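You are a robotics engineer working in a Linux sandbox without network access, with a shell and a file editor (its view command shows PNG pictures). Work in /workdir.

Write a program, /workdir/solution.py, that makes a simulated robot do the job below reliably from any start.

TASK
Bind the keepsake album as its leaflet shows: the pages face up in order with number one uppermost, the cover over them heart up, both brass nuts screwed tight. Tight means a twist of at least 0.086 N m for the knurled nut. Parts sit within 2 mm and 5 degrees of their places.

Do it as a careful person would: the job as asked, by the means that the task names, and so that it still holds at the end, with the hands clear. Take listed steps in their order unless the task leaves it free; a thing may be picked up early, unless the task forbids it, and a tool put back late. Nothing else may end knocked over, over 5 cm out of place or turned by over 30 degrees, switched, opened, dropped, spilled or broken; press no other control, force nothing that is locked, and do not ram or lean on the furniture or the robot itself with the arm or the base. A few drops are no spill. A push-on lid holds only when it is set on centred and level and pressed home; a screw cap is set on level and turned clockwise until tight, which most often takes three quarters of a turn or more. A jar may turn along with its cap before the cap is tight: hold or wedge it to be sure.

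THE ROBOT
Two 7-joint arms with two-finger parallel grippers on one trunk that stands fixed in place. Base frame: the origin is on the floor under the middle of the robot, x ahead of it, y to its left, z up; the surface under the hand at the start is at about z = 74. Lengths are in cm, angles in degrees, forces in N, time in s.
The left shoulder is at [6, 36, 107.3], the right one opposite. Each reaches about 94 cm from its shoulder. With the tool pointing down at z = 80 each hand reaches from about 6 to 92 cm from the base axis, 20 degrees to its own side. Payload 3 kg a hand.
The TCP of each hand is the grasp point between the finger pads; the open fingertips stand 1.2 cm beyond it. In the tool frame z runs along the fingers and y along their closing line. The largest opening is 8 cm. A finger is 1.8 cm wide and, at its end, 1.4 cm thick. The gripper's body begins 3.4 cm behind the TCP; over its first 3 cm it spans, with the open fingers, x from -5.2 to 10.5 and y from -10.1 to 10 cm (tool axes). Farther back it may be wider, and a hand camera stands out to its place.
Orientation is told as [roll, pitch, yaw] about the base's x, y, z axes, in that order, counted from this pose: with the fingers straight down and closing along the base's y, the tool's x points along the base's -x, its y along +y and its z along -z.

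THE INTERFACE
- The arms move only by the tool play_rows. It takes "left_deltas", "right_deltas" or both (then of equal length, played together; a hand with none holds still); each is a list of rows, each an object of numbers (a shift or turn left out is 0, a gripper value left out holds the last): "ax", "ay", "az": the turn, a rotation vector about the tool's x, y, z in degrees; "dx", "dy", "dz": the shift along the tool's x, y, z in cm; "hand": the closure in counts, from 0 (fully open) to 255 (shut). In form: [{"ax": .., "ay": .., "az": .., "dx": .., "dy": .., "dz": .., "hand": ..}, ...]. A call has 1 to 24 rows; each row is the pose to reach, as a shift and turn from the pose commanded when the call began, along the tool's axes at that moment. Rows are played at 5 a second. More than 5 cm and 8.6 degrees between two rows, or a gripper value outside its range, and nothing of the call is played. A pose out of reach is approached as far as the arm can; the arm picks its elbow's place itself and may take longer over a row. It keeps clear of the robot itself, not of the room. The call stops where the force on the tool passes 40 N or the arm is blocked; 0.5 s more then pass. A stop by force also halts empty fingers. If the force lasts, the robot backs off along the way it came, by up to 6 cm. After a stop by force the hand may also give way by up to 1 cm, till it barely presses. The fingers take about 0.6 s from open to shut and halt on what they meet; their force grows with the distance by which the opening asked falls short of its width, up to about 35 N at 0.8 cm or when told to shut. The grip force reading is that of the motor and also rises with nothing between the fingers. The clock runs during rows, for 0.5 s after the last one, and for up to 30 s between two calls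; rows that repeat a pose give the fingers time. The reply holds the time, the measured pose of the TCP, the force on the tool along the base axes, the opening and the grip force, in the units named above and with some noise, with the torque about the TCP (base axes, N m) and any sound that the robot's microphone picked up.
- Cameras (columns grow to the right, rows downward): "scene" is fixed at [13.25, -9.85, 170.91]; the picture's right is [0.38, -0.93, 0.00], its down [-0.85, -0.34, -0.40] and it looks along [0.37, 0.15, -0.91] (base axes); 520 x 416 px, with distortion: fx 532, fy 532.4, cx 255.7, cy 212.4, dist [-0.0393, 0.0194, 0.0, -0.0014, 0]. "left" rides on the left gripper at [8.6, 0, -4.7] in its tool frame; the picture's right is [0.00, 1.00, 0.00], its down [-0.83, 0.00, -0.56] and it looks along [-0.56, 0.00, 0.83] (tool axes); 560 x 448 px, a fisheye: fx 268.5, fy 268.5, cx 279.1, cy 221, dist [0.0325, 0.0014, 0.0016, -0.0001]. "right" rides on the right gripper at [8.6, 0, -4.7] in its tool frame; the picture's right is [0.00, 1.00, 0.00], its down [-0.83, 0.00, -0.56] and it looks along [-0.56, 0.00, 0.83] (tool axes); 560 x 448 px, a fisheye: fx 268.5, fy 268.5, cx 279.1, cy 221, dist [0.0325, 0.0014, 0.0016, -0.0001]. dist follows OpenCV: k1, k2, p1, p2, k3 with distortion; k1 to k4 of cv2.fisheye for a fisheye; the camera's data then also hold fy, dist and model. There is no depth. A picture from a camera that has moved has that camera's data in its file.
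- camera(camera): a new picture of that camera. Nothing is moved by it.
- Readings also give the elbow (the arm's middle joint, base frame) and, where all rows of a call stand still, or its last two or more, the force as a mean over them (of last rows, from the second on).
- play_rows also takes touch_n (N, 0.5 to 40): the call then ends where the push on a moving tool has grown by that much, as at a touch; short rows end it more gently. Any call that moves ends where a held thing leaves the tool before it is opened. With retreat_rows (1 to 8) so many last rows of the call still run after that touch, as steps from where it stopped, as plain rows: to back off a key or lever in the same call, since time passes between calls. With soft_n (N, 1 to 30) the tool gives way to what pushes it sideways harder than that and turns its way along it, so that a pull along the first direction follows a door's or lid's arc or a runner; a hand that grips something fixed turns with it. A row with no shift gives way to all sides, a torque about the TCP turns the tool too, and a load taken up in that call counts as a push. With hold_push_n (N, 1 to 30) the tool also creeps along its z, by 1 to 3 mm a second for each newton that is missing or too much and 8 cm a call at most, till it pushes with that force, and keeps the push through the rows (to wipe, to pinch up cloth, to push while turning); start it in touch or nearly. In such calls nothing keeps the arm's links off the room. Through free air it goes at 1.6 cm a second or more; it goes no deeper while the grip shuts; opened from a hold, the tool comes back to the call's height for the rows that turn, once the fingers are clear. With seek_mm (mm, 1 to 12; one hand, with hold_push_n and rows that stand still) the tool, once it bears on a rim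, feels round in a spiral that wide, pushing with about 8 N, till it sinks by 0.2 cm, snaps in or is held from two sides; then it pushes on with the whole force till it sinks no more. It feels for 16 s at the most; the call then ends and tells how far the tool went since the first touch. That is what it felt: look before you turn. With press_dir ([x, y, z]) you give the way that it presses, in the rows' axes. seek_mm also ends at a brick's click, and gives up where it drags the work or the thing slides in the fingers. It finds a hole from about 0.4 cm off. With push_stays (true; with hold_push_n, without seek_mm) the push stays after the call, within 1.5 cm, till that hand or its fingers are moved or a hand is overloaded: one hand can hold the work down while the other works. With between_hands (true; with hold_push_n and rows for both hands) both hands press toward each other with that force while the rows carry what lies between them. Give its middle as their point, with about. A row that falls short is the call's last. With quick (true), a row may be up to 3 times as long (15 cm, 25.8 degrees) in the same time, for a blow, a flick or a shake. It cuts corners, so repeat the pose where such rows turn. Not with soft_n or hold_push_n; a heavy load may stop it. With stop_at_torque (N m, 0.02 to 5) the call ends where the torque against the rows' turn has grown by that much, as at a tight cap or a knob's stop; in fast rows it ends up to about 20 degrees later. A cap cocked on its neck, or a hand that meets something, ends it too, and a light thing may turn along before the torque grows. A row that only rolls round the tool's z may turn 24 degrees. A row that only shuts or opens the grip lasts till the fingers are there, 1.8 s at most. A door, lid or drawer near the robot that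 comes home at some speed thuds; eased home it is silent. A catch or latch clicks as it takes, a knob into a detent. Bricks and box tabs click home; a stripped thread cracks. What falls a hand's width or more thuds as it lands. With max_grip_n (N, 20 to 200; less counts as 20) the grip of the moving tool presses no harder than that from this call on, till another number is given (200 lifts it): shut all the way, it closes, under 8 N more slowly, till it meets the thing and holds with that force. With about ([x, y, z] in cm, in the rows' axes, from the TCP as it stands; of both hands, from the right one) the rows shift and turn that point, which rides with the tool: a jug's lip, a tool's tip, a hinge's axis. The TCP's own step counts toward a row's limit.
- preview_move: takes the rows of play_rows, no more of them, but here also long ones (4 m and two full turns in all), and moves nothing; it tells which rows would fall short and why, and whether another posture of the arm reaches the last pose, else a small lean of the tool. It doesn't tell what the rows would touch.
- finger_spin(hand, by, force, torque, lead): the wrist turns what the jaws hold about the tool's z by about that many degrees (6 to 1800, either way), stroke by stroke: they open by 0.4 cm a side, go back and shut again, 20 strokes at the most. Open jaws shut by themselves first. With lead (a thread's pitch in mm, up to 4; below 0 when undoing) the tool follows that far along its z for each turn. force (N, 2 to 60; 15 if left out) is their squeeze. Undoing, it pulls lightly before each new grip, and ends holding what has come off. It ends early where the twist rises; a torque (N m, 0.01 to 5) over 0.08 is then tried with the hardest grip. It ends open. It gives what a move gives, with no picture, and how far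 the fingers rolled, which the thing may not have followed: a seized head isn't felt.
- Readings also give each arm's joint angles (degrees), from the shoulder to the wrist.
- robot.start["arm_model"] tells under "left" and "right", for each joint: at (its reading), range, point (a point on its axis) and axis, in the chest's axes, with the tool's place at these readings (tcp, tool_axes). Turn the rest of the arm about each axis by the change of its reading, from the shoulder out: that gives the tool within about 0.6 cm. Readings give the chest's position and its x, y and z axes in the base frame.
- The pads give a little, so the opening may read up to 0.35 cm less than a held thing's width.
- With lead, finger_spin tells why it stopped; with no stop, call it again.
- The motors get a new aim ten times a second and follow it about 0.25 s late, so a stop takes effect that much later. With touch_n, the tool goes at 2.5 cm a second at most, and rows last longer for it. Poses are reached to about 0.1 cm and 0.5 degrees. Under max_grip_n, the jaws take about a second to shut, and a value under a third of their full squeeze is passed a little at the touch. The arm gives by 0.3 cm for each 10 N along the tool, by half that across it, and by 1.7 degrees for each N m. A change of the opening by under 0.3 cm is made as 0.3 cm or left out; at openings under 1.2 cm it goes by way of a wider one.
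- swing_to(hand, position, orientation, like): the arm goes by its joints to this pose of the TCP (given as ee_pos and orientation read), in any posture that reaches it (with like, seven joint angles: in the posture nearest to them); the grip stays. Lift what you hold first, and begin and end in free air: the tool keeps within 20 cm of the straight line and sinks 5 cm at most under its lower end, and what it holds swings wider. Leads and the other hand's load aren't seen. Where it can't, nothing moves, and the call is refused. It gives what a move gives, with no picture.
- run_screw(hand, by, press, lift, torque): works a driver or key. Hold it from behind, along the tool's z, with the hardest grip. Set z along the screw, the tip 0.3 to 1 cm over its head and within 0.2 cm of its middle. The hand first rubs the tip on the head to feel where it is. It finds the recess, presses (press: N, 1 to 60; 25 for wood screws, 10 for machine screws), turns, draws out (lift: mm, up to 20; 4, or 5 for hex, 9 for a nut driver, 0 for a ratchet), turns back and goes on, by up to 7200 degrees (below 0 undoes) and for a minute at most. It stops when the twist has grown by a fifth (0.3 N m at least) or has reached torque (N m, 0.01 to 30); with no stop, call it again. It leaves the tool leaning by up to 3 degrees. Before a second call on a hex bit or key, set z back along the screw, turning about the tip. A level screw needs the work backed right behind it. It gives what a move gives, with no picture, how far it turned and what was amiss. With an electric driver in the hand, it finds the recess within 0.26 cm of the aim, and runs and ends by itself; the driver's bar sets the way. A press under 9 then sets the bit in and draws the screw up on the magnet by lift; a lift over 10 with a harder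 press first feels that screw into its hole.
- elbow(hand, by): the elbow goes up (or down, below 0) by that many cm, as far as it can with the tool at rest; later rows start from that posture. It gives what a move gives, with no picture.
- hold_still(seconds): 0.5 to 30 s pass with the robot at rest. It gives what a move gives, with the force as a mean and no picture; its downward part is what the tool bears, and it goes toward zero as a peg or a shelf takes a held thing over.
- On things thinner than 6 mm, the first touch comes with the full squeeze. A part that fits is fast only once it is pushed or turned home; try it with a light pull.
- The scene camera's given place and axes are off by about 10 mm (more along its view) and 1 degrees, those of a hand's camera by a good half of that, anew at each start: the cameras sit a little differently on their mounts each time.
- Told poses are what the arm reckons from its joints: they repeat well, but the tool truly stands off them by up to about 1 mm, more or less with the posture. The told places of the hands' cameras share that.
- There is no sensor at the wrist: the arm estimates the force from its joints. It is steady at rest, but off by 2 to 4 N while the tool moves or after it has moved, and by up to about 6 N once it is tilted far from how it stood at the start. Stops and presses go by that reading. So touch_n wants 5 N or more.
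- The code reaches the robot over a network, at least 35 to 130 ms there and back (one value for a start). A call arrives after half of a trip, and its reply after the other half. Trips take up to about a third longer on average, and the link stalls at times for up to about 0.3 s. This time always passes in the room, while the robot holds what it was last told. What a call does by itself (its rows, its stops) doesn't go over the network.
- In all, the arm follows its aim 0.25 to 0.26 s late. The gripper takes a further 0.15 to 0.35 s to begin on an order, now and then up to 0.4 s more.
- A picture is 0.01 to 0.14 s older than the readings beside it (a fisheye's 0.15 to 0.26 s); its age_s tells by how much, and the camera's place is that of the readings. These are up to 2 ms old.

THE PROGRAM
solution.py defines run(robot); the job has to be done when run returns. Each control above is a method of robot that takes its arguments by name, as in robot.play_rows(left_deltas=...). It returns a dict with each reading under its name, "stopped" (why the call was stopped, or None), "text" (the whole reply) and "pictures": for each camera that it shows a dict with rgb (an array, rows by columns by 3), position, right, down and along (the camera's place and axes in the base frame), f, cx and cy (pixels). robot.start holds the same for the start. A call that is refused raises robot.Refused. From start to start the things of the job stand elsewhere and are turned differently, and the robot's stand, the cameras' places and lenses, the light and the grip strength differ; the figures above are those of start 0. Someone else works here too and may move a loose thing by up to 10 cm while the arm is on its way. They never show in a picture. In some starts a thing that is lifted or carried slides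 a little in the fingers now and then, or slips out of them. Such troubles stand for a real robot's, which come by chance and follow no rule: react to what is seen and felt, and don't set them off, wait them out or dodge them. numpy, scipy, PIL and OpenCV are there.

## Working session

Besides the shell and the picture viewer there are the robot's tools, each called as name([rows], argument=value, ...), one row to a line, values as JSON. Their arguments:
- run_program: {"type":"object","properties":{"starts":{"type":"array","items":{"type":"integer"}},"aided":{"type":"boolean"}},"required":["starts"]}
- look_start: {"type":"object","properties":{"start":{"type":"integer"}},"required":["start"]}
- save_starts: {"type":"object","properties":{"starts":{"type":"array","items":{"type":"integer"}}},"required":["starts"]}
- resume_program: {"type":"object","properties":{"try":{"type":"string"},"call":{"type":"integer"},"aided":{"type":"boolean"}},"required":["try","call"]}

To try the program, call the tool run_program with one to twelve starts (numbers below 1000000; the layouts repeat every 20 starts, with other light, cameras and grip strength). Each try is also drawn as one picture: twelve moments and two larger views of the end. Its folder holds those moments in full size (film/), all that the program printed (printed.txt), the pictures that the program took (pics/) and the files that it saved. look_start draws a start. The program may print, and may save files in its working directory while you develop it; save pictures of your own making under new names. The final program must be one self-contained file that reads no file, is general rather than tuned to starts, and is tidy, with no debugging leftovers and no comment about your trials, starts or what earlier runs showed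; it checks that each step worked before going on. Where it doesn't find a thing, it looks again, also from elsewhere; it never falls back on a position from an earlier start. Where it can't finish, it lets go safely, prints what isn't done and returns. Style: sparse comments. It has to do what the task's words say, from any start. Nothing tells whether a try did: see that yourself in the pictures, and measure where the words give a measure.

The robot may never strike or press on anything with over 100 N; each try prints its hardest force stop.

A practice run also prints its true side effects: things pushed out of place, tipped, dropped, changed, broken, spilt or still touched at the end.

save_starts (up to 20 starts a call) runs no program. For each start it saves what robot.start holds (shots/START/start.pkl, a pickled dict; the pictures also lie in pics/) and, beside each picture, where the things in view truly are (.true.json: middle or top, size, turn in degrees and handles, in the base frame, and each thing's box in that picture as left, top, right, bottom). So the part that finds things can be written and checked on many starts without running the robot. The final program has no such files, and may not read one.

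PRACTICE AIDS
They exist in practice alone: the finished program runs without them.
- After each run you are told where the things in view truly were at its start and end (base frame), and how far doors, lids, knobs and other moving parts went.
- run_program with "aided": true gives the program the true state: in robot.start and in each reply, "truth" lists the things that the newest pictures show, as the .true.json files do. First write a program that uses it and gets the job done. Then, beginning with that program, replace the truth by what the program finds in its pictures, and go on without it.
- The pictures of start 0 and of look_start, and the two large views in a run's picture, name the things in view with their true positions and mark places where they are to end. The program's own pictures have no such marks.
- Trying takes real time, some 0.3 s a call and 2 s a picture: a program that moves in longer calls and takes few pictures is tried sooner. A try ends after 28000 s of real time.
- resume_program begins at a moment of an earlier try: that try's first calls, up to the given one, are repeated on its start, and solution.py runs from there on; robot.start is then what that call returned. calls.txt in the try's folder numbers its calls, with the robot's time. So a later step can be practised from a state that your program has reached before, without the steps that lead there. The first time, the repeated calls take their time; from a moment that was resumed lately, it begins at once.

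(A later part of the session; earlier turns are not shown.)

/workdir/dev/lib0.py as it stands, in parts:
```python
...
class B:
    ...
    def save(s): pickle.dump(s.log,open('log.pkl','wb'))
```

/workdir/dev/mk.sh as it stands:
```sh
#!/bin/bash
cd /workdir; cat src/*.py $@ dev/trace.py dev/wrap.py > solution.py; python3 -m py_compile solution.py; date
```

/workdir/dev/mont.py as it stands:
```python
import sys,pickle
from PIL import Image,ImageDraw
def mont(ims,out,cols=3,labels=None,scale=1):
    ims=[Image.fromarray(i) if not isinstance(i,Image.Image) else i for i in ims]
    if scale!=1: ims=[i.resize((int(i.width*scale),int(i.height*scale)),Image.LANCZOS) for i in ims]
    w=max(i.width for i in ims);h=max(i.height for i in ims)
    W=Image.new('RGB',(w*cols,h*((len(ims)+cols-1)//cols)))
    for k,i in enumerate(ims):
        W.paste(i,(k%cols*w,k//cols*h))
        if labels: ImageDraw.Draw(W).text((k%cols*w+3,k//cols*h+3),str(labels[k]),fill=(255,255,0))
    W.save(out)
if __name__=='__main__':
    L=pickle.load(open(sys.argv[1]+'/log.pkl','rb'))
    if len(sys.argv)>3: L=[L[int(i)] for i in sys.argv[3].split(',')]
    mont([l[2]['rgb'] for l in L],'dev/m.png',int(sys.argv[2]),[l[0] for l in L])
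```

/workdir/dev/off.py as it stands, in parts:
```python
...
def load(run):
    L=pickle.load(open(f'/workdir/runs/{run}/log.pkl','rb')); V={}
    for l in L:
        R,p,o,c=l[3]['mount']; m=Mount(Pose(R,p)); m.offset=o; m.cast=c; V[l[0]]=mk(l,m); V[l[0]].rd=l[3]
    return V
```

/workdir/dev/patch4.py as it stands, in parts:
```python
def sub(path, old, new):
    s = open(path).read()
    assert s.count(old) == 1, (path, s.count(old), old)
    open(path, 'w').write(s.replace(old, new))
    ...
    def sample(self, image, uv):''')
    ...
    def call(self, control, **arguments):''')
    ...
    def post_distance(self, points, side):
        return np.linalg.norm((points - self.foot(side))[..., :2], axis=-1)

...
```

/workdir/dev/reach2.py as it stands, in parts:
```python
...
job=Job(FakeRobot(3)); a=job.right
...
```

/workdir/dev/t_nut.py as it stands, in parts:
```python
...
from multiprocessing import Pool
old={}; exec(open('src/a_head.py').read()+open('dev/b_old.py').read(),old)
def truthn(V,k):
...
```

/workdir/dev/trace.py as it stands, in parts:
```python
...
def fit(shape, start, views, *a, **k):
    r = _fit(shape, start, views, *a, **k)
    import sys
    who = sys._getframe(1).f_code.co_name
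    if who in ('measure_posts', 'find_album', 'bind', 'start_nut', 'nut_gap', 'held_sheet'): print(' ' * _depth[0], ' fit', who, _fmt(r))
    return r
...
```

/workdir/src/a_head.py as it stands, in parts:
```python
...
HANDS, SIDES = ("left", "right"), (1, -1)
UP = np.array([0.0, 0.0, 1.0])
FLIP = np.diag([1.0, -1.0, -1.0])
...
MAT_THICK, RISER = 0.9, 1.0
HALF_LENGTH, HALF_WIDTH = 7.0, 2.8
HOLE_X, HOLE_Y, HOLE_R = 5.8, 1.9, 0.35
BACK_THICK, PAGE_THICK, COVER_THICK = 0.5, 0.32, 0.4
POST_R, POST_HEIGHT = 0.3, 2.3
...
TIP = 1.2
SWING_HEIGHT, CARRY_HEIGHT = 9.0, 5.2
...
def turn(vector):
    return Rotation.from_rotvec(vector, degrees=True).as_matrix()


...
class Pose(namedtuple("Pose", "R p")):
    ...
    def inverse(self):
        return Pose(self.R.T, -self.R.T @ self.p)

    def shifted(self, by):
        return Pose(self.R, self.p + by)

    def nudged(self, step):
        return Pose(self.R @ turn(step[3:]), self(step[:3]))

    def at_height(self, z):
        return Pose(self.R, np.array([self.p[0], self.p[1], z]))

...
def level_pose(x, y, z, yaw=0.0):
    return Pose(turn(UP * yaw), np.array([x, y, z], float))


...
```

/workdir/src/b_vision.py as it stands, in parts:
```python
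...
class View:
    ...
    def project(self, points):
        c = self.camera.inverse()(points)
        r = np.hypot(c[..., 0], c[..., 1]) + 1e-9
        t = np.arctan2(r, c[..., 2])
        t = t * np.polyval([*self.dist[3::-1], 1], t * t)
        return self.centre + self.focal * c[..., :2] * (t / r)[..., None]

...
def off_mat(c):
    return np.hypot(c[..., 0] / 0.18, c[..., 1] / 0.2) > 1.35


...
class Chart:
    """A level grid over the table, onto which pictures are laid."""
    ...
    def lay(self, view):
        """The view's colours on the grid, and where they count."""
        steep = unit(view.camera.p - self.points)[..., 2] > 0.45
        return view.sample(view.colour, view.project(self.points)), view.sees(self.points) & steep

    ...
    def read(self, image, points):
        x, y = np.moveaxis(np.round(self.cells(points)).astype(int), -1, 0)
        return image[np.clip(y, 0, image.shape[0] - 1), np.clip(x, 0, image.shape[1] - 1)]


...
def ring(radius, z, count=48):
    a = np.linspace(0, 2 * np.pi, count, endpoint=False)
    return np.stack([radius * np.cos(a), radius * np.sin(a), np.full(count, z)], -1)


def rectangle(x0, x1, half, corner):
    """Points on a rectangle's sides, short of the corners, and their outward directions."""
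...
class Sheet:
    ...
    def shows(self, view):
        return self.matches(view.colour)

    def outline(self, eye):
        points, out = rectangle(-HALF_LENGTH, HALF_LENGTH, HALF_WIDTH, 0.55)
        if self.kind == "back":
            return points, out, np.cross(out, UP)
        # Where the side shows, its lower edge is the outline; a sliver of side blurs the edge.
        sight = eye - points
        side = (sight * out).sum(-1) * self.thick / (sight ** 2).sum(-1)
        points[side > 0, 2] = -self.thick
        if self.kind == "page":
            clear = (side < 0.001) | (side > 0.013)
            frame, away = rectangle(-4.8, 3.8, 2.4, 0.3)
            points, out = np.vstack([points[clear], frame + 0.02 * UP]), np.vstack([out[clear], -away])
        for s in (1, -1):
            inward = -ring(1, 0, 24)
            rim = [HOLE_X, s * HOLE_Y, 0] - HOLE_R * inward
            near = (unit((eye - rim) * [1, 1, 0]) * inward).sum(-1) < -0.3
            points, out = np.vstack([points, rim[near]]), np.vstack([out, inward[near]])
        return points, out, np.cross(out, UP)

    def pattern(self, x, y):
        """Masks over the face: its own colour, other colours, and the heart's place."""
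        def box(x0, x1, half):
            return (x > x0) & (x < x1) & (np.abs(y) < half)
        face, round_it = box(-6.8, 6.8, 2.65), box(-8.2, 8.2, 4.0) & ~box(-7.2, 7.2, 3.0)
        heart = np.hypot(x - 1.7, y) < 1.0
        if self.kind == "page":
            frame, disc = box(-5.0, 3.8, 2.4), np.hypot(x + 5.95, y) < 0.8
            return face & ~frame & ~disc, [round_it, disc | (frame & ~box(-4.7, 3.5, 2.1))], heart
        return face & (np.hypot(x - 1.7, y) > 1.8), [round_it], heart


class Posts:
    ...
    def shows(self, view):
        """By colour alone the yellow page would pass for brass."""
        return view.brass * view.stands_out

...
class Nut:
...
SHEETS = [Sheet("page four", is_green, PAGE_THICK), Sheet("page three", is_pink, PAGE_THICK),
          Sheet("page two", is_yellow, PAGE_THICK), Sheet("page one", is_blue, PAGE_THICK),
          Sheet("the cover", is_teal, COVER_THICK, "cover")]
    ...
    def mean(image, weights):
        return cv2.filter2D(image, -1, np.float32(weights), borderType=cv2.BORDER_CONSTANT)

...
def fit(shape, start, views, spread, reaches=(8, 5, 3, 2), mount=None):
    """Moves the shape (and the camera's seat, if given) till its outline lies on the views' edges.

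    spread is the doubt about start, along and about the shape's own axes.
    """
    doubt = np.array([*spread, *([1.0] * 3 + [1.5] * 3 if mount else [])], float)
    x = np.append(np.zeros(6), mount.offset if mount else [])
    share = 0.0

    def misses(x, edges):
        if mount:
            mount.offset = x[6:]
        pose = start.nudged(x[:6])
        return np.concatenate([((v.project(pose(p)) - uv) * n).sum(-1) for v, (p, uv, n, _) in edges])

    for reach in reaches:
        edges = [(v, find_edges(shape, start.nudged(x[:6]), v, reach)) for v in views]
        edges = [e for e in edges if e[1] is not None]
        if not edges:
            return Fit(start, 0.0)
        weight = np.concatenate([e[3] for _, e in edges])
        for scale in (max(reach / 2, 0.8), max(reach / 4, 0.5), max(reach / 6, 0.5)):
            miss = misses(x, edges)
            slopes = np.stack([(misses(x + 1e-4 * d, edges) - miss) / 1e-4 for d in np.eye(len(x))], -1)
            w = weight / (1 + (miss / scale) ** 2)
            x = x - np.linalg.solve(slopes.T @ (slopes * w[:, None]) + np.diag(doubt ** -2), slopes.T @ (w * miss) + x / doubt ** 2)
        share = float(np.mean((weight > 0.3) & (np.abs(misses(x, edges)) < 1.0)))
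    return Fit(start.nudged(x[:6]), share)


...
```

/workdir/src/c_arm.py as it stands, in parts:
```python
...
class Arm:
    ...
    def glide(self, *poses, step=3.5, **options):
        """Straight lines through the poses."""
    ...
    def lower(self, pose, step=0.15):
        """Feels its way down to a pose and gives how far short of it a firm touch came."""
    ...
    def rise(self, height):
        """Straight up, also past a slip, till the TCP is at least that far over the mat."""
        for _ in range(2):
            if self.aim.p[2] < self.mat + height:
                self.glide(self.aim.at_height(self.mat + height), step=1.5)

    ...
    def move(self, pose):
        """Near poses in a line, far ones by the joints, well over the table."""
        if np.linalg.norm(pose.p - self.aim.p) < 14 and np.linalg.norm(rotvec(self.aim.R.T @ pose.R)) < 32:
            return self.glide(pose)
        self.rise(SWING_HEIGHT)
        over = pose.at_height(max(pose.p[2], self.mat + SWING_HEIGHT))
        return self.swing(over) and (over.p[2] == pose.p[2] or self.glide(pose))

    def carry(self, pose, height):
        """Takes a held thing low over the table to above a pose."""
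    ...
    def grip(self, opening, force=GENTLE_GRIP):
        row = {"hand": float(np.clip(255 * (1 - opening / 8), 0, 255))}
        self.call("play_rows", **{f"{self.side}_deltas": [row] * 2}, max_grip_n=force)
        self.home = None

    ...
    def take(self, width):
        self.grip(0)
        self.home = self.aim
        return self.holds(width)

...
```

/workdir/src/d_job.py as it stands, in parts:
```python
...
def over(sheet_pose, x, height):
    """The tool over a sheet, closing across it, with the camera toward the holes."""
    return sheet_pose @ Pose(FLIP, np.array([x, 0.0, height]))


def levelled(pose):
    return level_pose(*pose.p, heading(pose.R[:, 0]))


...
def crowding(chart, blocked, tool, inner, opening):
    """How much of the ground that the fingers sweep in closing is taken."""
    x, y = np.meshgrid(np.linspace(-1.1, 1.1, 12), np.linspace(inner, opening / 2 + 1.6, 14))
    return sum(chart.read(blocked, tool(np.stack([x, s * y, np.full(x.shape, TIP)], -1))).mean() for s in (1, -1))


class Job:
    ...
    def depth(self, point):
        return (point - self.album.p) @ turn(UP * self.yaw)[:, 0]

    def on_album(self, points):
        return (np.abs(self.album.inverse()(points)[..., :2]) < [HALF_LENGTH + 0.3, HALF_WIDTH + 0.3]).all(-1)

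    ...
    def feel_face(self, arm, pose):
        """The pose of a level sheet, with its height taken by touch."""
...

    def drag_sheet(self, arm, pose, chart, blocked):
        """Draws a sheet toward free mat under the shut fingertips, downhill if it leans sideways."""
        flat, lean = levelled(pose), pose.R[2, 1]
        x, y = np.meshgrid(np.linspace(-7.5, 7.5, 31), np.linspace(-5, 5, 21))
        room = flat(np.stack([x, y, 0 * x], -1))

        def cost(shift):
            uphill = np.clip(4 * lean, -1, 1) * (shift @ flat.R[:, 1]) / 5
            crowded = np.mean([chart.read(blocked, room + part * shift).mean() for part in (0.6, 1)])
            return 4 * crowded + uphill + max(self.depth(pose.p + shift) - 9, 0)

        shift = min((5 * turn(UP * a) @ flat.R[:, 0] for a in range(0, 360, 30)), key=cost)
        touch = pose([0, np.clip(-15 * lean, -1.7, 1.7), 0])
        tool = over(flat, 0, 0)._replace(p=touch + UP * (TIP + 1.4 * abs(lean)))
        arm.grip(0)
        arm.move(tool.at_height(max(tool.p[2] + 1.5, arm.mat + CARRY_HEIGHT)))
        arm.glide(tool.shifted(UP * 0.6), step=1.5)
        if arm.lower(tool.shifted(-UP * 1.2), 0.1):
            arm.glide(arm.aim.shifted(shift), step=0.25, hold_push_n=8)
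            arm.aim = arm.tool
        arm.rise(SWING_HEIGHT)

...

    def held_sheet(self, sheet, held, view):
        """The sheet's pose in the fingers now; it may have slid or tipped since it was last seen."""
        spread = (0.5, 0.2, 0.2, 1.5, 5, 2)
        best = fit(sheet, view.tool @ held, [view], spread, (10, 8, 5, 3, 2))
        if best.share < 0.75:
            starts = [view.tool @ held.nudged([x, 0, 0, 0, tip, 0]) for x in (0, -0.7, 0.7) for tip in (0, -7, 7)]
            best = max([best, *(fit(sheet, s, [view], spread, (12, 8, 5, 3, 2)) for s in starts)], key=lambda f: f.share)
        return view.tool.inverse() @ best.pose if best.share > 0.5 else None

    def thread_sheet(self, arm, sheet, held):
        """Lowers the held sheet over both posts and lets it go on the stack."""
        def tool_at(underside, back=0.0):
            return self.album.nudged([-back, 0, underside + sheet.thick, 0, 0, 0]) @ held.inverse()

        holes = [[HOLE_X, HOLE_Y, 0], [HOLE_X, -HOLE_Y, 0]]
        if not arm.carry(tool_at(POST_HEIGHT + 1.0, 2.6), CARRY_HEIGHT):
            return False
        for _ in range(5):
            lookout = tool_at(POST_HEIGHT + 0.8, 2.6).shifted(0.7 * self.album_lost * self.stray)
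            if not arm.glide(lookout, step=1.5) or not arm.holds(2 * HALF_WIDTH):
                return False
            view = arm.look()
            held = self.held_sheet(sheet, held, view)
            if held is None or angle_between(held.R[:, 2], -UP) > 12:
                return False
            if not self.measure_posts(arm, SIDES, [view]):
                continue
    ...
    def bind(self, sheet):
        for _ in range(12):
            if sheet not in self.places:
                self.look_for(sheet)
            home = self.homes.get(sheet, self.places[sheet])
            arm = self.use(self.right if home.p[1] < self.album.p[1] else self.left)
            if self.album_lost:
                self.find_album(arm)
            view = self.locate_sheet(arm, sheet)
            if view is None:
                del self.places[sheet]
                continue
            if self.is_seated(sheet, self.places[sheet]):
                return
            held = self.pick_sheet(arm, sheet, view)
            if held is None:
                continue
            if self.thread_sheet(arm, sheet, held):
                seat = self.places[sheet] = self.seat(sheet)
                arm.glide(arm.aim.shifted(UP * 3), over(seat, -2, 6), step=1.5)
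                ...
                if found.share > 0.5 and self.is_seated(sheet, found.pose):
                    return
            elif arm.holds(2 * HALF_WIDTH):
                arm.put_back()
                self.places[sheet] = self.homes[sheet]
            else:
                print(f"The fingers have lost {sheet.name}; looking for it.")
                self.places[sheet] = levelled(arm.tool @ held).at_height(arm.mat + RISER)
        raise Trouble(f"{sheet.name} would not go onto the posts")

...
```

View /workdir/runs/018_start254/film.png

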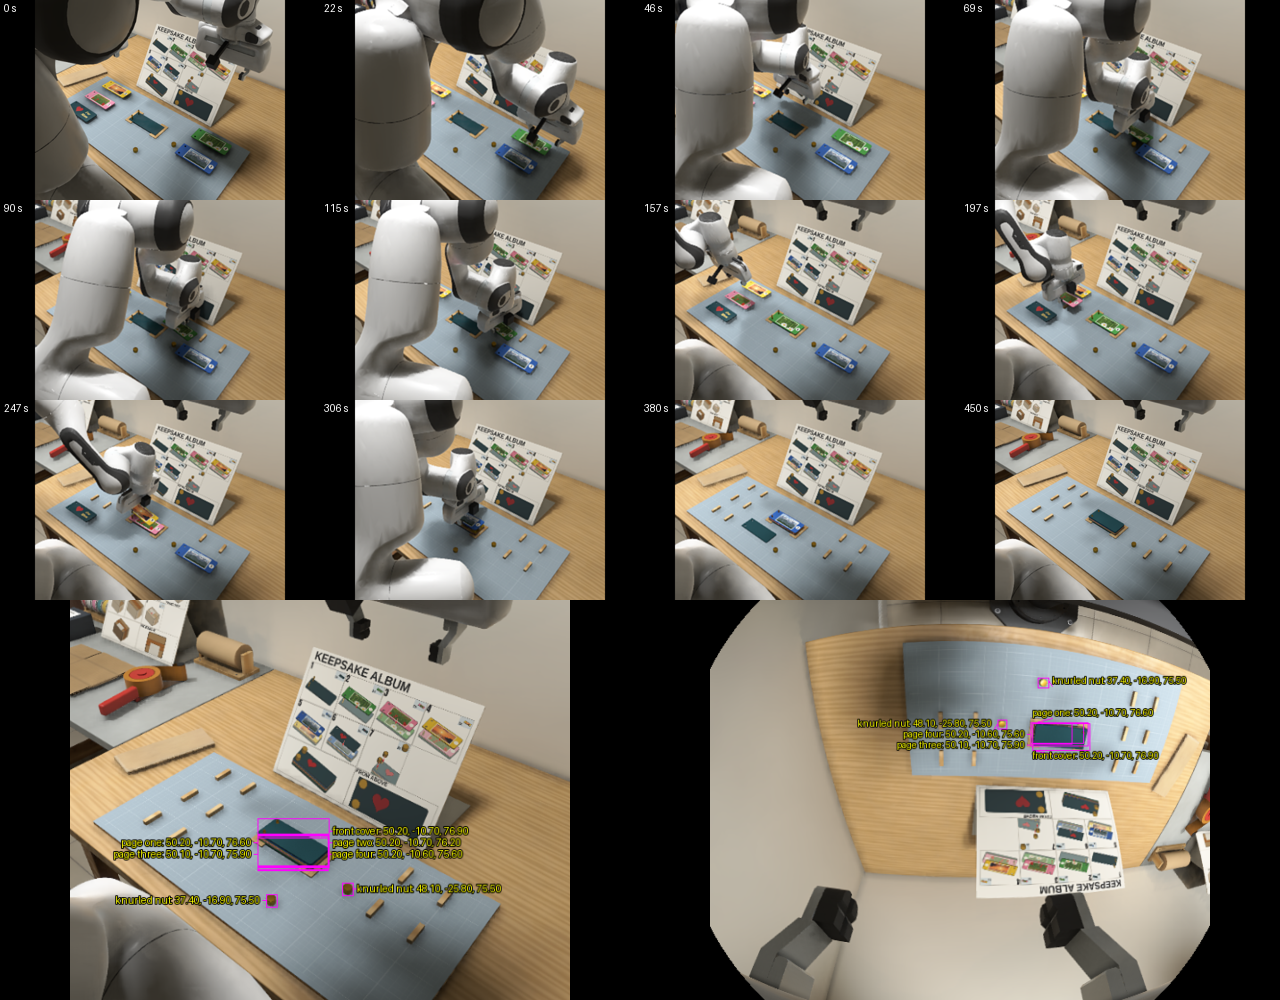

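```bash
cd /workdir && ls runs/018_start254/pics | tr '\n' ' ' | cut -c1-3000; cat dev/off.py; cat dev/trace.py | head -60; cat dev/patch4.py | head -20
```

```text
000_left.json 000_left.png 000_right.json 000_right.png 000_scene.json 000_scene.png 005_left.json 005_left.png 010_right.json 010_right.png 015_right.json 015_right.png 019_right.json 019_right.png 022_right.json 022_right.png 026_right.json 026_right.png 029_right.json 029_right.png 033_right.json 033_right.png 036_right.json 036_right.png 042_right.json 042_right.png 046_right.json 046_right.png 052_right.json 052_right.png 056_right.json 056_right.png 069_right.json 069_right.png 073_right.json 073_right.png 088_right.json 088_right.png 091_right.json 091_right.png 108_right.json 108_right.png 113_right.json 113_right.png 119_right.json 119_right.png 125_left.json 125_left.png 129_left.json 129_left.png 132_left.json 132_left.png 135_left.json 135_left.png 139_left.json 139_left.png 142_left.json 142_left.png 146_left.json 146_left.png 150_left.json 150_left.png 153_left.json 153_left.png 166_left.json 166_left.png 169_left.json 169_left.png 178_left.json 178_left.png 182_left.json 182_left.png 188_left.json 188_left.png 193_left.json 193_left.png 197_left.json 197_left.png 209_left.json 209_left.png 212_left.json 212_left.png 221_left.json 221_left.png 225_left.json 225_left.png 231_left.json 231_left.png 237_right.json 237_right.png 241_right.json 241_right.png 253_right.json 253_right.png 256_right.json 256_right.png 264_right.json 264_right.png 269_right.json 269_right.png 274_right.json 274_right.png 281_left.json 281_left.png 284_left.json 284_left.png 296_left.json 296_left.png 299_left.json 299_left.png 311_left.json 311_left.png 315_left.json 315_left.png 319_left.json 319_left.png 325_right.json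 325_right.png 330_left.json 330_left.png 334_left.json 334_left.png 337_left.json 337_left.png 352_left.json 352_left.png 357_left.json 357_left.png 362_left.json 362_left.png 373_left.json 373_left.png 
import sys,pickle,time
sys.path.insert(0,'/workdir/dev')
import glob
exec(''.join(open(f).read() for f in sorted(glob.glob('/workdir/src/*.py'))))
from mont import mont
np.set_printoptions(precision=2,suppress=True,linewidth=200)
class FakeRobot:
    def __init__(s,n): s.start=pickle.load(open(f'/workdir/shots/{n}/start.pkl','rb'))
def mk(l,m):
    return View(l[2],m,l[3][l[1]+'_width'])
SEAT=Pose(Rotation.from_matrix(np.array([[0,1,0],[-0.8272,0,-0.5619],[-0.5619,0,0.8272]]).T).as_matrix(),np.array([8.55,0,-4.78]))
def draw(shape,pose,v,k=2,crop=None):
    im=cv2.resize(np.uint8(255*(v.rgb/255)**0.75),None,fx=k,fy=k,interpolation=cv2.INTER_CUBIC)
    e=find_edges(shape,pose,v,2)
    if e is not None:
        p,uv,n,w=e; q=v.project(pose(p))
        for a,b,c in zip(q,uv,w):
            cv2.circle(im,tuple(np.int32(np.round((a+.5)*k-.5))),1,(0,255,255) if c>0.3 and np.linalg.norm(a-b)<1 else (255,0,0),-1)
    else: q=v.project(pose.p[None])
    if crop: im=cv2.getRectSubPix(im,(crop[0]*k,crop[1]*k),tuple(map(float,(q.min(0)+q.max(0))/2*k)))
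    return im
def load(run):
    L=pickle.load(open(f'/workdir/runs/{run}/log.pkl','rb')); V={}
    for l in L:
        R,p,o,c=l[3]['mount']; m=Mount(Pose(R,p)); m.offset=o; m.cast=c; V[l[0]]=mk(l,m); V[l[0]].rd=l[3]
    return V


# ---- dev trace
def _fmt(x):
    if isinstance(x, Fit): return 'Fit(%s %.2f)' % (_fmt(x.pose), x.share)
    if isinstance(x, Pose): return '<%s r%s>' % (x.p, np.round(rotvec(x.R), 1) if x.R[2,2] > -0.5 else 'f'+str(np.round(rotvec(x.R@FLIP), 1)))
    if isinstance(x, Arm): return x.side
    if isinstance(x, Sheet): return x.name
    if isinstance(x, (View, Job, Chart, Posts, Nut, Mount)): return type(x).__name__[0]
    if isinstance(x, np.ndarray) and x.ndim > 1: return 'A'
    if isinstance(x, (list, tuple)): return '[' + ' '.join(_fmt(a) for a in x) + ']'
    if isinstance(x, (float, np.floating)): return '%.2f' % x
    return str(x)
_depth = [0]
def _truth(names):
    return ' '.join('%s%s y%s t%s' % (t['name'][-5:], t['centre'], t['yaw'], t['tilt']) for t in REC.last.get('truth', []) if any(n in t['name'] for n in names))
def _trace(owner, name, enter=False, truth=False):
    f = owner[name] if isinstance(owner, dict) else getattr(owner, name)
    def g(*a, **k):
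        pad = ' ' * _depth[0]
        if enter: print('%s[%d t%.0f] > %s %s' % (pad, REC.n, REC.last['t'], name, _fmt([x for x in a if not isinstance(x, Job)])))
        _depth[0] += 1
        try: r = f(*a, **k)
        finally: _depth[0] -= 1
        names = [x.name.replace('the ', '') for x in a if isinstance(x, Sheet)] or ['nut']
        print('%s[%d] %s -> %s %s' % (pad, REC.n, name, _fmt(r), _truth(names) if truth else ''))
        return r
    if isinstance(owner, dict): owner[name] = g
    else: setattr(owner, name, g)
for _n in ('bind', 'fasten', 'calibrate', 'find_album', 'look_for', 'pick_nut', 'stage_nut', 'start_nut', 'screw', 'square', 'straddle', 'clasp', 'feel_face', 'reseat', 'drag_sheet'): _trace(Job, _n, True, _n != 'calibrate')
for _n in ('locate_sheet', 'pick_sheet', 'held_sheet', 'thread_sheet', 'is_seated', 'nut_gap'): _trace(Job, _n, False, True)
for _n in ('measure_posts', 'next_spot', 'plan_grasp'): _trace(Job, _n)
for _n in ('calibrate', 'measure_nut', 'closed_end'): _trace(globals(), _n)
_trace(Arm, 'lower'); _trace(Arm, 'put_back'); _trace(Arm, 'spin', True, True)
_fit = fit
FITS = []
def fit(shape, start, views, *a, **k):
    r = _fit(shape, start, views, *a, **k)
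    import sys
    who = sys._getframe(1).f_code.co_name
    if who in ('measure_posts', 'find_album', 'bind', 'start_nut', 'nut_gap', 'held_sheet'): print(' ' * _depth[0], ' fit', who, _fmt(r))
    return r
_look = Arm.look
def _lk(s):
    v = _look(s); REC.log[-1][3]['mount'] = (s.mount.seat.R, s.mount.seat.p, s.mount.offset.copy(), s.mount.cast.copy()); return v
Arm.look = _lk

_do = Job.do
def _d(s):
    try: _do(s)
    except Trouble: raise
    except Exception:
        import traceback; traceback.print_exc(); print(traceback.format_exc()); raise
Job.do = _d
_sq = Job.square
def _s(s, arm):
    print('BEFORE', _truth(['page', 'cover', 'nut'])); _sq(s, arm); s.overview(arm, s.beside(2, 0), 10, 0); print('AFTER', _truth(['page', 'cover', 'nut']))
Job.square = _s
def sub(path, old, new):
    s = open(path).read()
    assert s.count(old) == 1, (path, s.count(old), old)
    open(path, 'w').write(s.replace(old, new))
B, C, D = 'src/b_vision.py', 'src/c_arm.py', 'src/d_job.py'

sub(B, '''        self.light = logs.mean(-1)
''', '''        self.light = logs.mean(-1)
        self.left_out = np.zeros(self.light.shape, np.uint8)
''')
sub(B, '''    def sample(self, image, uv):''', '''    def leave_out(self, cloud):
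        if self.sees(cloud).any():
            cv2.fillConvexPoly(self.left_out, cv2.convexHull(np.int32(np.round(self.project(cloud)))), 1)

    def sample(self, image, uv):''')
sub(B, '''    mask = cv2.morphologyEx(np.uint8(view.brass > 0.4), cv2.MORPH_CLOSE, np.ones((3, 3)))
''', '''    mask = cv2.morphologyEx(np.uint8(view.brass * (1 - view.left_out) > 0.4), cv2.MORPH_CLOSE, np.ones((3, 3)))
''')

sub(C, '''        """Straight up, till the TCP is at least that far over the mat."""
```

```bash
cd /workdir && cat > /tmp/v.py <<'E'
exec(open('dev/off.py').read())
V=load('018_start254'); print(sorted(V))
ks=[k for k in V if 254<=k<=297][:6]
from PIL import Image
ims=[np.uint8(255*(V[k].rgb/255)**0.8) for k in [ks[0],ks[2] if len(ks)>2 else ks[1]]]
k0=sorted(V)[9:11]
ims+=[np.uint8(255*(V[k].rgb/255)**0.8) for k in k0]
Image.fromarray(np.vstack([np.hstack(ims[:2]),np.hstack(ims[2:])])).save('/tmp/a.png'); print(ks,k0)
E
python3 /tmp/v.py
```

```text
[4, 8, 12, 15, 18, 21, 24, 27, 30, 35, 38, 43, 46, 57, 60, 71, 74, 88, 92, 97, 102, 105, 108, 111, 114, 117, 120, 124, 127, 138, 141, 149, 153, 158, 163, 166, 177, 180, 188, 192, 197, 203, 206, 217, 220, 228, 232, 237, 243, 246, 257, 260, 271, 275, 279, 284, 289, 293, 296, 310, 314, 319, 329]
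[257, 260, 271, 275, 279, 284] [35, 38]
```

View /tmp/a.png

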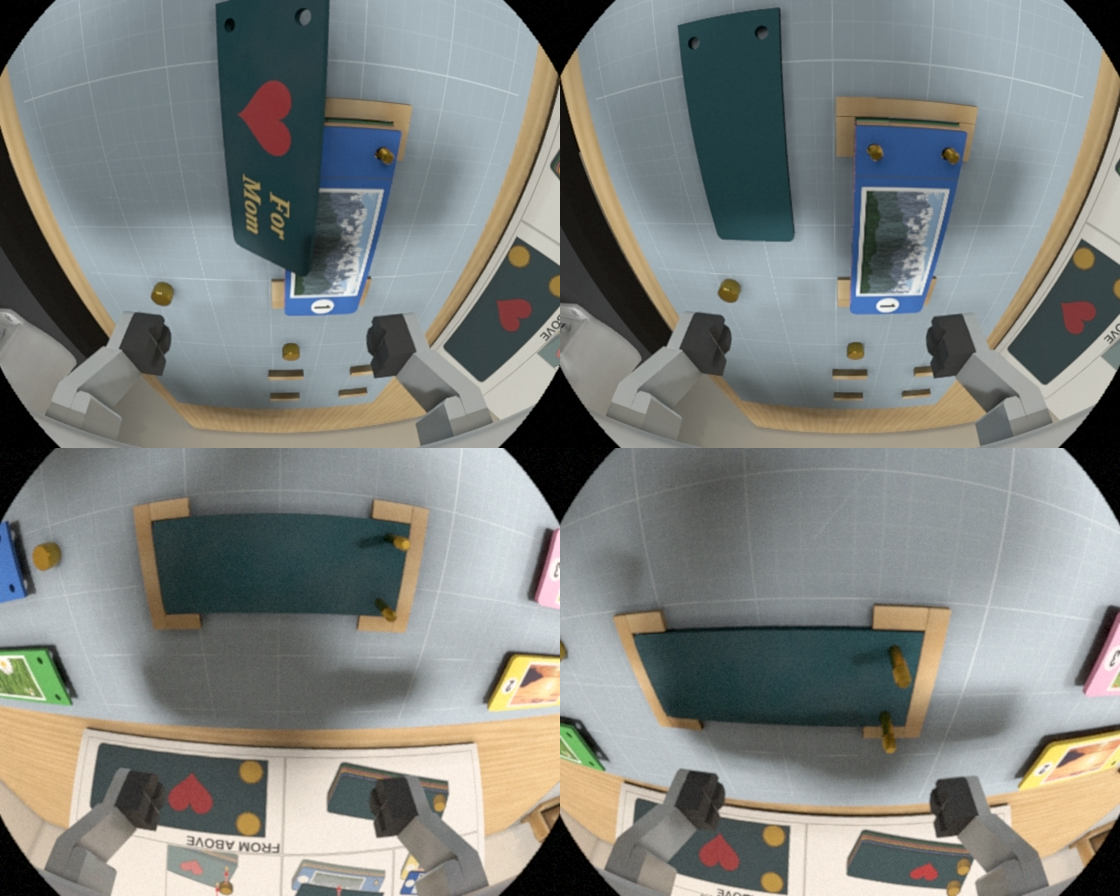

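```bash
cd /workdir && mkdir -p dev/src_v4 && cp src/*.py dev/src_v4/ && cat > /tmp/p.py <<'E'
exec(open('dev/patch4.py').read().split("sub(B,")[0])
s=open(D).read()
a=s.index("    def drag_sheet("); b=s.index("    def held_sheet(")
s=s[:a]+'''    def topple_sheet(self, arm, pose):
        """Pushes a sheet that leans sideways off its prop, by the raised edge."""
        flat, side = levelled(pose), np.sign(pose.R[2, 1])
        uphill = side * flat.R[:, 1]

        def cost(x):
            path = pose([x, side * HALF_WIDTH, 0]) + np.outer(np.arange(-4, 4), uphill)
            return abs(x) + 10 * sum(max(2 - self.post_distance(path, s).min(), 0) for s in SIDES)

        edge = pose([min(range(-5, 6), key=cost), side * HALF_WIDTH, 0])
        tool = over(flat, 0, 0)._replace(p=edge + 2.2 * uphill + UP * TIP)
        arm.grip(0)
        arm.move(tool.at_height(arm.aim.p[2]))
        if arm.lower(tool.at_height(TIP + min(arm.mat + RISER + 0.1, edge[2] - 0.4)), 0.25):
            arm.glide(arm.aim.shifted(UP * 0.12))
        arm.glide(arm.aim.shifted(-6 * uphill), step=0.3, touch_n=8)
        arm.rise(SWING_HEIGHT)

    def drag_sheet(self, arm, pose, chart, blocked):
        """Draws a flat sheet toward free mat under the shut fingertips."""
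        x, y = np.meshgrid(np.linspace(-7.5, 7.5, 31), np.linspace(-5, 5, 21))
        room = pose(np.stack([x, y, 0 * x], -1))

        def cost(shift):
            crowded = np.mean([chart.read(blocked, room + part * shift).mean() for part in (0.6, 1)])
            return 4 * crowded + max(self.depth(pose.p + shift) - 9, 0)

        shift = min((3.5 * turn(UP * a)[:, 0] for a in range(0, 360, 30)), key=cost)
        tool = over(levelled(pose), 0, TIP)
        arm.grip(0)
        arm.glide(tool.at_height(arm.aim.p[2]), tool.shifted(UP * 0.7), step=1.5)
        if arm.lower(tool.shifted(-UP), 0.1):
            arm.glide(arm.aim.shifted(shift), step=0.25, hold_push_n=8)
            arm.aim = arm.tool
        arm.rise(SWING_HEIGHT)

    def pick_sheet(self, arm, sheet, view):
        """Takes the sheet by its long edges, or makes room for that. Gives its pose in the tool's frame, or None."""
        pose, reach = self.places[sheet], sheet.thick
        lean = abs(pose.R[2, 1])
        chart = Chart(pose.p, 14, pose.p[2], 8)
        colour, seen = chart.lay(view)
        own = (np.abs(pose.inverse()(chart.points)[..., :2]) < [HALF_LENGTH + 0.3, HALF_WIDTH + 0.3]).all(-1)
        blocked = off_mat(colour) & seen & ~own | self.on_album(chart.points)
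        if lean > 0.17 and pose.p[2] - HALF_WIDTH * lean < arm.mat + 1:
            self.topple_sheet(arm, pose)
            return None
        if pose.tilt < 2.5:
            pose = levelled(pose)
            on_risers = abs(pose.p[2] - sheet.thick - RISER - arm.mat) < 0.2 and np.linalg.norm(pose.p - self.album.p) > 14
            # Elsewhere it may lie on another sheet, which the fingers must not catch.
            pose, reach = (pose, reach + 0.25) if on_risers else (self.feel_face(arm, pose), reach - 0.09)
        x = min((0, 1, 2, 3), key=lambda x: crowding(chart, blocked, over(pose, x, 0), 3.3, 7.4) + 0.04 * x)
        arm.glide(over(pose, x, TIP + 0.6), step=1.5)
        short = arm.lower(over(pose, x, TIP - reach))
        if short < reach - 0.12:
            if short:
                arm.glide(arm.aim.shifted(UP * 0.03))
            if arm.take(2 * HALF_WIDTH):
                held = Pose(FLIP, (arm.tool.inverse() @ pose).p * [1, 0, 1])
                arm.home = self.homes.setdefault(sheet, pose) @ held.inverse()
                return held
            arm.grip(7.4)
        arm.rise(CARRY_HEIGHT + 1)
        blocked_before = any(np.linalg.norm(place - pose.p) < 0.5 for place in self.blocked_places)
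        self.blocked_places.append(pose.p)
        if blocked_before and not self.on_album(pose.p):
            if lean > 0.05:
                self.topple_sheet(arm, pose)
            else:
                self.drag_sheet(arm, pose, chart, blocked)
        return None

'''+s[b:]
open(D,'w').write(s)
sub(D,'''        holes = [[HOLE_X, HOLE_Y, 0], [HOLE_X, -HOLE_Y, 0]]
''','''        holes = [[HOLE_X, HOLE_Y, 0], [HOLE_X, -HOLE_Y, 0]]
        # It comes in along the album's line, where a sheet that falls cannot end up aslant against a post.
        ahead = self.album.inverse()(arm.aim.p)[0]
        arm.carry(tool_at(POST_HEIGHT + 1.0, -np.clip(ahead, -15, 15)), CARRY_HEIGHT)
''')
sub(B,'''    def outline(self, eye):
        points, out = rectangle(-HALF''','''    def face_up(self, pose, view):
        """Whether the heart, or the disc with the number, stands out from the sheet's own colour."""
        middle = [1.7, 0, 0] if self.kind == "cover" else [-5.95, 0, 0]
        mark, plain = (np.median(view.sample(view.colour, view.project(pose(ring(r, 0) + middle))[None])[0], 0)
                       for r in (0.6, 2.2 if self.kind == "cover" else 0.95))
        return np.linalg.norm(mark - plain)

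    def outline(self, eye):
        points, out = rectangle(-HALF''')
E
python3 /tmp/p.py; sed -i "s/'drag_sheet'):/'drag_sheet', 'topple_sheet'):/" dev/trace.py
cat > /tmp/v.py <<'E'
exec(open('dev/off.py').read())
import os
names={'page four':0,'page three':1,'page two':2,'page one':3,'front cover':4}
out={i:[] for i in range(5)}
for run in sorted(os.listdir('runs')):
    if run[:3] not in ('015','017','018') or not os.path.exists(f'runs/{run}/log.pkl'): continue
    V=load(run); done=set()
    for k,v in V.items():
        for t in v.rd.get('truth',[]):
            if t['name'] in names:
                s=SHEETS[names[t['name']]]
                p=level_pose(*t['centre'],t['yaw']+180).shifted(UP*s.thick/2)
                if np.linalg.norm(v.tool.p-over(p,-4,9).p)<3 and v.opening>7 and (t['name'],t['tilt']>90) not in done:
                    f=fit(s,p,[v],(1,1,1,3,3,5),(10,8,5,3,2))
                    if f.share>0.4:
                        done.add((t['name'],t['tilt']>90))
                        mid=[1.7, 0, 0] if s.kind == "cover" else [-5.95, 0, 0]
                        own=[float(v.sample(s.shows(v),v.project(f.pose(ring(r,0)+mid))[None]).mean()) for r in (0.3,0.45,0.6)]
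                        out[names[t['name']]].append((s.face_up(f.pose,v),*own,t['tilt']))
for i in out:
    a=np.array(out[i]); print(SHEETS[i].name,len(a)); print(np.sort(a,0)[[0,1,2,len(a)//2,-3,-2,-1]].T)
E
python3 /tmp/v.py
```

```text
page four 28
[[0.52 0.54 0.54 0.6  0.7  0.7  0.72]
 [0.   0.   0.   0.   0.   0.   0.  ]
 [0.   0.   0.   0.   0.   0.   0.  ]
 [0.   0.   0.   0.   0.   0.   0.  ]
 [0.   0.   0.   0.   0.   0.   0.  ]]
page three 28
[[0.07 0.21 0.22 0.31 0.38 0.39 0.39]
 [0.   0.   0.   0.   0.   0.01 0.01]
 [0.   0.   0.   0.   0.   0.   0.04]
 [0.   0.   0.   0.   0.01 0.02 0.08]
 [0.   0.   0.   0.   0.   0.   0.  ]]
page two 28
[[0.44 0.49 0.52 0.73 0.81 0.83 0.86]
 [0.   0.   0.   0.   0.   0.   0.  ]
 [0.   0.   0.   0.   0.   0.   0.  ]
 [0.   0.   0.   0.   0.   0.   0.  ]
 [0.   0.   0.   0.   0.   0.   0.  ]]
page one 28
[[0.   0.01 0.44 0.51 0.59 0.6  0.61]
 [0.   0.   0.   0.   0.   0.   0.  ]
 [0.   0.   0.   0.   0.   0.   0.  ]
 [0.   0.   0.   0.   0.   0.   0.  ]
 [0.   0.   0.   0.   0.   0.   0.  ]]
the cover 28
[[  0.     1.48   1.48   1.5    1.52   1.54   1.54]
 [  0.     0.     0.     0.     0.     0.     1.  ]
 [  0.     0.     0.     0.     0.     0.     1.  ]
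 [  0.     0.     0.     0.     0.     0.     1.  ]
 [  0.     0.     0.     0.     0.     0.   180.  ]]
```

```bash
cd /workdir && cat > /tmp/p.py <<'E'
exec(open('dev/patch4.py').read().split("sub(B,")[0])
s=open(B).read()
a=s.index("    def face_up("); b=s.index("    def outline(self, eye):\n        points, out = rectangle(-HALF")
s=s[:a]+'''    def face_up(self, pose, view):
        """Whether the heart, or the disc with the number, shows where it should."""
        mark = ring(0.45, 0) + [HEART_X if self.kind == "cover" else DISC_X, 0, 0]
        return view.sample(self.shows(view), view.project(pose(mark))[None]).mean() < 0.5

'''+s[b:]
open(B,'w').write(s)
sub(B,"heart = np.hypot(x - 1.7, y) < 1.0","heart = np.hypot(x - HEART_X, y) < 1.0")
sub(B,"np.hypot(x + 5.95, y) < 0.8","np.hypot(x - DISC_X, y) < 0.8")
sub(B,"(np.hypot(x - 1.7, y) > 1.8)","(np.hypot(x - HEART_X, y) > 1.8)")
sub(B,'''            x = x - np.linalg.solve(slopes.T @ (slopes * w[:, None]) + np.diag(doubt ** -2), slopes.T @ (w * miss) + x / doubt ** 2)
''','''            stiffness = slopes.T @ (slopes * w[:, None]) + np.diag(doubt ** -2)
            x = x - np.linalg.solve(stiffness, slopes.T @ (w * miss) + x / doubt ** 2)
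''')
sub('src/a_head.py',"BACK_THICK, PAGE_THICK","HEART_X, DISC_X = 1.7, -5.95\nBACK_THICK, PAGE_THICK")
sub(D,'''            if view is None:
                del self.places[sheet]
''','''            if view is None or not sheet.face_up(self.places[sheet], view):
                del self.places[sheet]
''')
sub(D,'would not go onto the posts")','could not be put on the posts face up")')
sub(D,'''        ahead = self.album.inverse()(arm.aim.p)[0]
        arm.carry(tool_at(POST_HEIGHT + 1.0, -np.clip(ahead, -15, 15)), CARRY_HEIGHT)
''','''        ahead = self.album.inverse()(arm.aim.p)[0]
        arm.carry(tool_at(POST_HEIGHT + 1.0, -np.clip(ahead, -15, 15)), CARRY_HEIGHT)
''')
E
python3 /tmp/p.py
cat > dev/chaos5.py <<'E'


# ---- dev chaos: lets go of each sheet once beside the album, to practise recovery
import random as _rnd
_C = {'rng': None, 'done': []}
_thread0 = Job.thread_sheet
def _thread(job, arm, sheet, held):
    if _C['rng'] is None: _C['rng'] = _rnd.Random(float(arm.robot.start['pictures']['left']['rgb'].mean()) + SALT)
    r = _C['rng']
    if sheet in _C['done']:
        return _thread0(job, arm, sheet, held)
    _C['done'].append(sheet)
    x, y, a = r.uniform(-9, 9), r.choice((1, -1)) * r.uniform(2.8, 6.2), r.uniform(-8, 8)
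    arm.carry(job.album.nudged([x, y, 3.6, 0, 0, a]) @ held.inverse(), CARRY_HEIGHT)
    arm.grip(arm.opening + 1.4); arm.call('hold_still', seconds=0.5)
    print('  CHAOS drop at', round(x, 1), round(y, 1), round(a))
    return False
Job.thread_sheet = _thread
def _nofasten(s): s.tight = [1, -1]
Job.fasten = _nofasten
SALT = 0
E
dev/mk.sh dev/chaos5.py
```

```text
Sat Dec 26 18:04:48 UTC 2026
```

run_program(starts=[252,254,250,259,243,245], aided=true)

```text
start 252: the program ran to its end; ended at 548 s after 371 calls; force stops 0; side effects: none; picture: runs/019_start252/film.png
truly, at the start (base frame, cm): page four middle [57.7, -25.6, 76.1], turned -90.0 degrees; page three middle [47.7, 24.4, 76.1], turned -90.0 degrees; page two middle [57.7, 24.4, 76.1], turned -90.0 degrees; page one middle [47.7, -25.6, 76.1], turned -90.0 degrees; front cover middle [37.7, 24.4, 76.1], turned -90.0 degrees; knurled nut middle [41.1, -1.6, 75.5], turned 141.0 degrees; knurled nut middle [64.4, -26.4, 74.6], turned -88.0 degrees; keepsake album leaflet middle [77.6, -3.3, 87.3], turned -92.0 degrees; back cover with posts middle [50.2, -0.6, 76.3], turned -90.0 degrees; keepsake album project board middle [46.2, -0.6, 74.9], turned -90.0 degrees; cardboard base middle [71.7, 48.9, 74.5], turned 70.0 degrees
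truly, at the end (base frame, cm): page four middle [50.2, -0.6, 75.6], turned -90.0 degrees; page three middle [50.2, -0.6, 75.9], turned -90.0 degrees; page two middle [56.1, -3.4, 75.3], turned -89.0 degrees; page one middle [47.7, -25.6, 76.1], turned -90.0 degrees; front cover middle [37.7, 24.4, 76.1], turned -90.0 degrees; knurled nut middle [41.1, -1.6, 75.5], turned 141.0 degrees; knurled nut middle [64.4, -26.4, 74.6], turned -88.0 degrees
Stopped: page two could not be put on the posts face up. Not don

start 254: the program ran to its end; ended at 436 s after 286 calls; force stops 0; side effects: none; picture: runs/019_start254/film.png
truly, at the start (base frame, cm): page four middle [57.7, -35.6, 76.1], turned -90.0 degrees; page three middle [47.7, 14.4, 76.1], turned -90.0 degrees; page two middle [57.7, 14.4, 76.1], turned -90.0 degrees; page one middle [47.7, -35.6, 76.1], turned -90.0 degrees; front cover middle [37.7, 14.4, 76.1], turned -90.0 degrees; knurled nut middle [37.4, -16.9, 75.5], turned 130.0 degrees; knurled nut middle [48.1, -25.8, 75.5], turned 137.0 degrees; back cover with posts middle [50.2, -10.6, 76.3], turned -90.0 degrees; keepsake album project board middle [46.2, -10.6, 74.9], turned -90.0 degrees; keepsake album leaflet middle [75.8, -10.3, 87.3], turned -92.0 degrees; cardboard base middle [56.5, 37.7, 74.5], turned 78.0 degrees
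truly, at the end (base frame, cm): page four middle [49.8, -10.5, 75.6], turned -88.0 degrees; page three middle [55.3, -5.8, 75.3], turned -86.0 degrees; page two middle [57.1, 14.4, 76.1], turned -90.0 degrees; page one middle [47.3, -35.6, 76.1], turned -89.0 degrees; front cover middle [37.1, 14.4, 76.1], turned -90.0 degrees; knurled nut middle [36.9, -17.0, 75.5], turned 130.0 degrees; knurled nut middle [47.6, -25.8, 75.5], turned 138.0 degrees
Stopped: page three could not be put on the posts face up. Not d

start 250: the program ran to its end; ended at 627 s after 414 calls; force stops 0; side effects: none; picture: runs/019_start250/film.png
truly, at the start (base frame, cm): page four middle [62.7, -25.6, 76.1], turned -90.0 degrees; page three middle [52.7, 24.4, 76.1], turned -90.0 degrees; page two middle [62.7, 24.4, 76.1], turned -90.0 degrees; page one middle [52.7, -25.6, 76.1], turned -90.0 degrees; front cover middle [42.7, 24.4, 76.1], turned -90.0 degrees; knurled nut middle [40.5, 3.2, 75.5], turned -115.0 degrees; knurled nut middle [38.5, -27.1, 75.5], turned -23.0 degrees; back cover with posts middle [55.2, -0.6, 76.3], turned -90.0 degrees; keepsake album project board middle [51.2, -0.6, 74.9], turned -90.0 degrees; keepsake album leaflet middle [82.8, -9.5, 87.3], turned -87.0 degrees; cardboard base middle [72.3, 47.9, 74.5], turned 72.0 degrees
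truly, at the end (base frame, cm): page four middle [55.3, -0.6, 75.6], turned -90.0 degrees; page three middle [55.2, -0.6, 75.9], turned -90.0 degrees; page two middle [61.0, -4.9, 75.3], turned -90.0 degrees; page one middle [52.7, -25.6, 76.1], turned -90.0 degrees; front cover middle [42.7, 24.4, 76.1], turned -90.0 degrees; knurled nut middle [40.5, 3.2, 75.5], turned -115.0 degrees; knurled nut middle [38.5, -27.1, 75.5], turned -23.0 degrees
Stopped: page two could not be put on the posts face up. Not don

start 259: the program ran to its end; ended at 555 s after 381 calls; force stops 0; side effects: none; picture: runs/019_start259/film.png
truly, at the start (base frame, cm): page four middle [57.7, -20.6, 76.1], turned -90.0 degrees; page three middle [47.7, 29.4, 76.1], turned -90.0 degrees; page two middle [57.7, 29.4, 76.1], turned -90.0 degrees; page one middle [47.7, -20.6, 76.1], turned -90.0 degrees; front cover middle [37.7, 29.4, 76.1], turned -90.0 degrees; knurled nut middle [33.6, -22.5, 75.5], turned -170.0 degrees; knurled nut middle [48.8, -6.4, 75.5], turned 174.0 degrees; keepsake album leaflet middle [78.2, 2.3, 87.3], turned -92.0 degrees; back cover with posts middle [50.2, 4.4, 76.3], turned -90.0 degrees; keepsake album project board middle [46.2, 4.4, 74.9], turned -90.0 degrees; cardboard base middle [70.5, 53.7, 74.5], turned 96.0 degrees
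truly, at the end (base frame, cm): page four middle [50.3, 4.5, 75.6], turned -90.0 degrees; page three middle [50.3, 4.5, 75.9], turned -90.0 degrees; page two middle [56.1, 0.3, 75.3], turned -89.0 degrees; page one middle [47.7, -20.6, 76.1], turned -90.0 degrees; front cover middle [37.7, 29.4, 76.1], turned -90.0 degrees; knurled nut middle [33.6, -22.5, 75.5], turned -171.0 degrees; knurled nut middle [48.8, -6.4, 75.5], turned 173.0 degrees
Stopped: page two could not be put on the posts face up. Not don

start 243: the program ran to its end; ended at 518 s after 343 calls; force stops 0; side effects: none; picture: runs/019_start243/film.png
truly, at the start (base frame, cm): page four middle [62.7, -30.6, 76.1], turned -90.0 degrees; page three middle [52.7, 19.4, 76.1], turned -90.0 degrees; page two middle [62.7, 19.4, 76.1], turned -90.0 degrees; page one middle [52.7, -30.6, 76.1], turned -90.0 degrees; front cover middle [42.7, 19.4, 76.1], turned -90.0 degrees; knurled nut middle [41.3, -7.2, 75.5], turned -17.0 degrees; knurled nut middle [36.1, -36.0, 75.5], turned 135.0 degrees; back cover with posts middle [55.2, -5.6, 76.3], turned -90.0 degrees; keepsake album project board middle [51.2, -5.6, 74.9], turned -90.0 degrees; keepsake album leaflet middle [82.2, -10.3, 87.3], turned -87.0 degrees
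truly, at the end (base frame, cm): page four middle [55.3, -5.6, 75.6], turned -90.0 degrees; page three middle [55.3, -5.6, 75.9], turned -90.0 degrees; page two middle [61.0, -3.8, 75.3], turned -89.0 degrees; page one middle [52.7, -30.6, 76.1], turned -90.0 degrees; front cover middle [42.7, 19.4, 76.1], turned -90.0 degrees; knurled nut middle [41.3, -7.2, 75.5], turned -17.0 degrees; knurled nut middle [36.1, -36.0, 75.5], turned 135.0 degrees
Stopped: page two could not be put on the posts face up. Not don

start 245: the program ran to its end; ended at 658 s after 459 calls; force stops 0; side effects: none; picture: runs/019_start245/film.png
truly, at the start (base frame, cm): page four middle [57.7, -30.6, 76.1], turned -90.0 degrees; page three middle [47.7, 19.4, 76.1], turned -90.0 degrees; page two middle [57.7, 19.4, 76.1], turned -90.0 degrees; page one middle [47.7, -30.6, 76.1], turned -90.0 degrees; front cover middle [37.7, 19.4, 76.1], turned -90.0 degrees; knurled nut middle [38.7, -12.6, 75.5], turned -30.0 degrees; knurled nut middle [30.8, -11.7, 75.5], turned -74.0 degrees; keepsake album leaflet middle [75.7, 0.3, 87.3], turned -90.0 degrees; cardboard base middle [52.4, 42.8, 74.5], turned 103.0 degrees; back cover with posts middle [50.2, -5.6, 76.3], turned -90.0 degrees; keepsake album project board middle [46.2, -5.6, 74.9], turned -90.0 degrees
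truly, at the end (base frame, cm): page four middle [49.9, -5.6, 75.6], turned -92.0 degrees; page three middle [50.1, -5.7, 75.9], turned -90.0 degrees; page two middle [47.1, 0.8, 77.0], turned -91.0 degrees; page one middle [47.7, -30.6, 76.1], turned -90.0 degrees; front cover middle [37.7, 19.4, 76.1], turned -90.0 degrees; knurled nut middle [38.7, -12.6, 75.5], turned -30.0 degrees; knurled nut middle [30.8, -11.7, 75.5], turned -74.0 degrees
Stopped: page two could not be put on the posts face up. Not don
```

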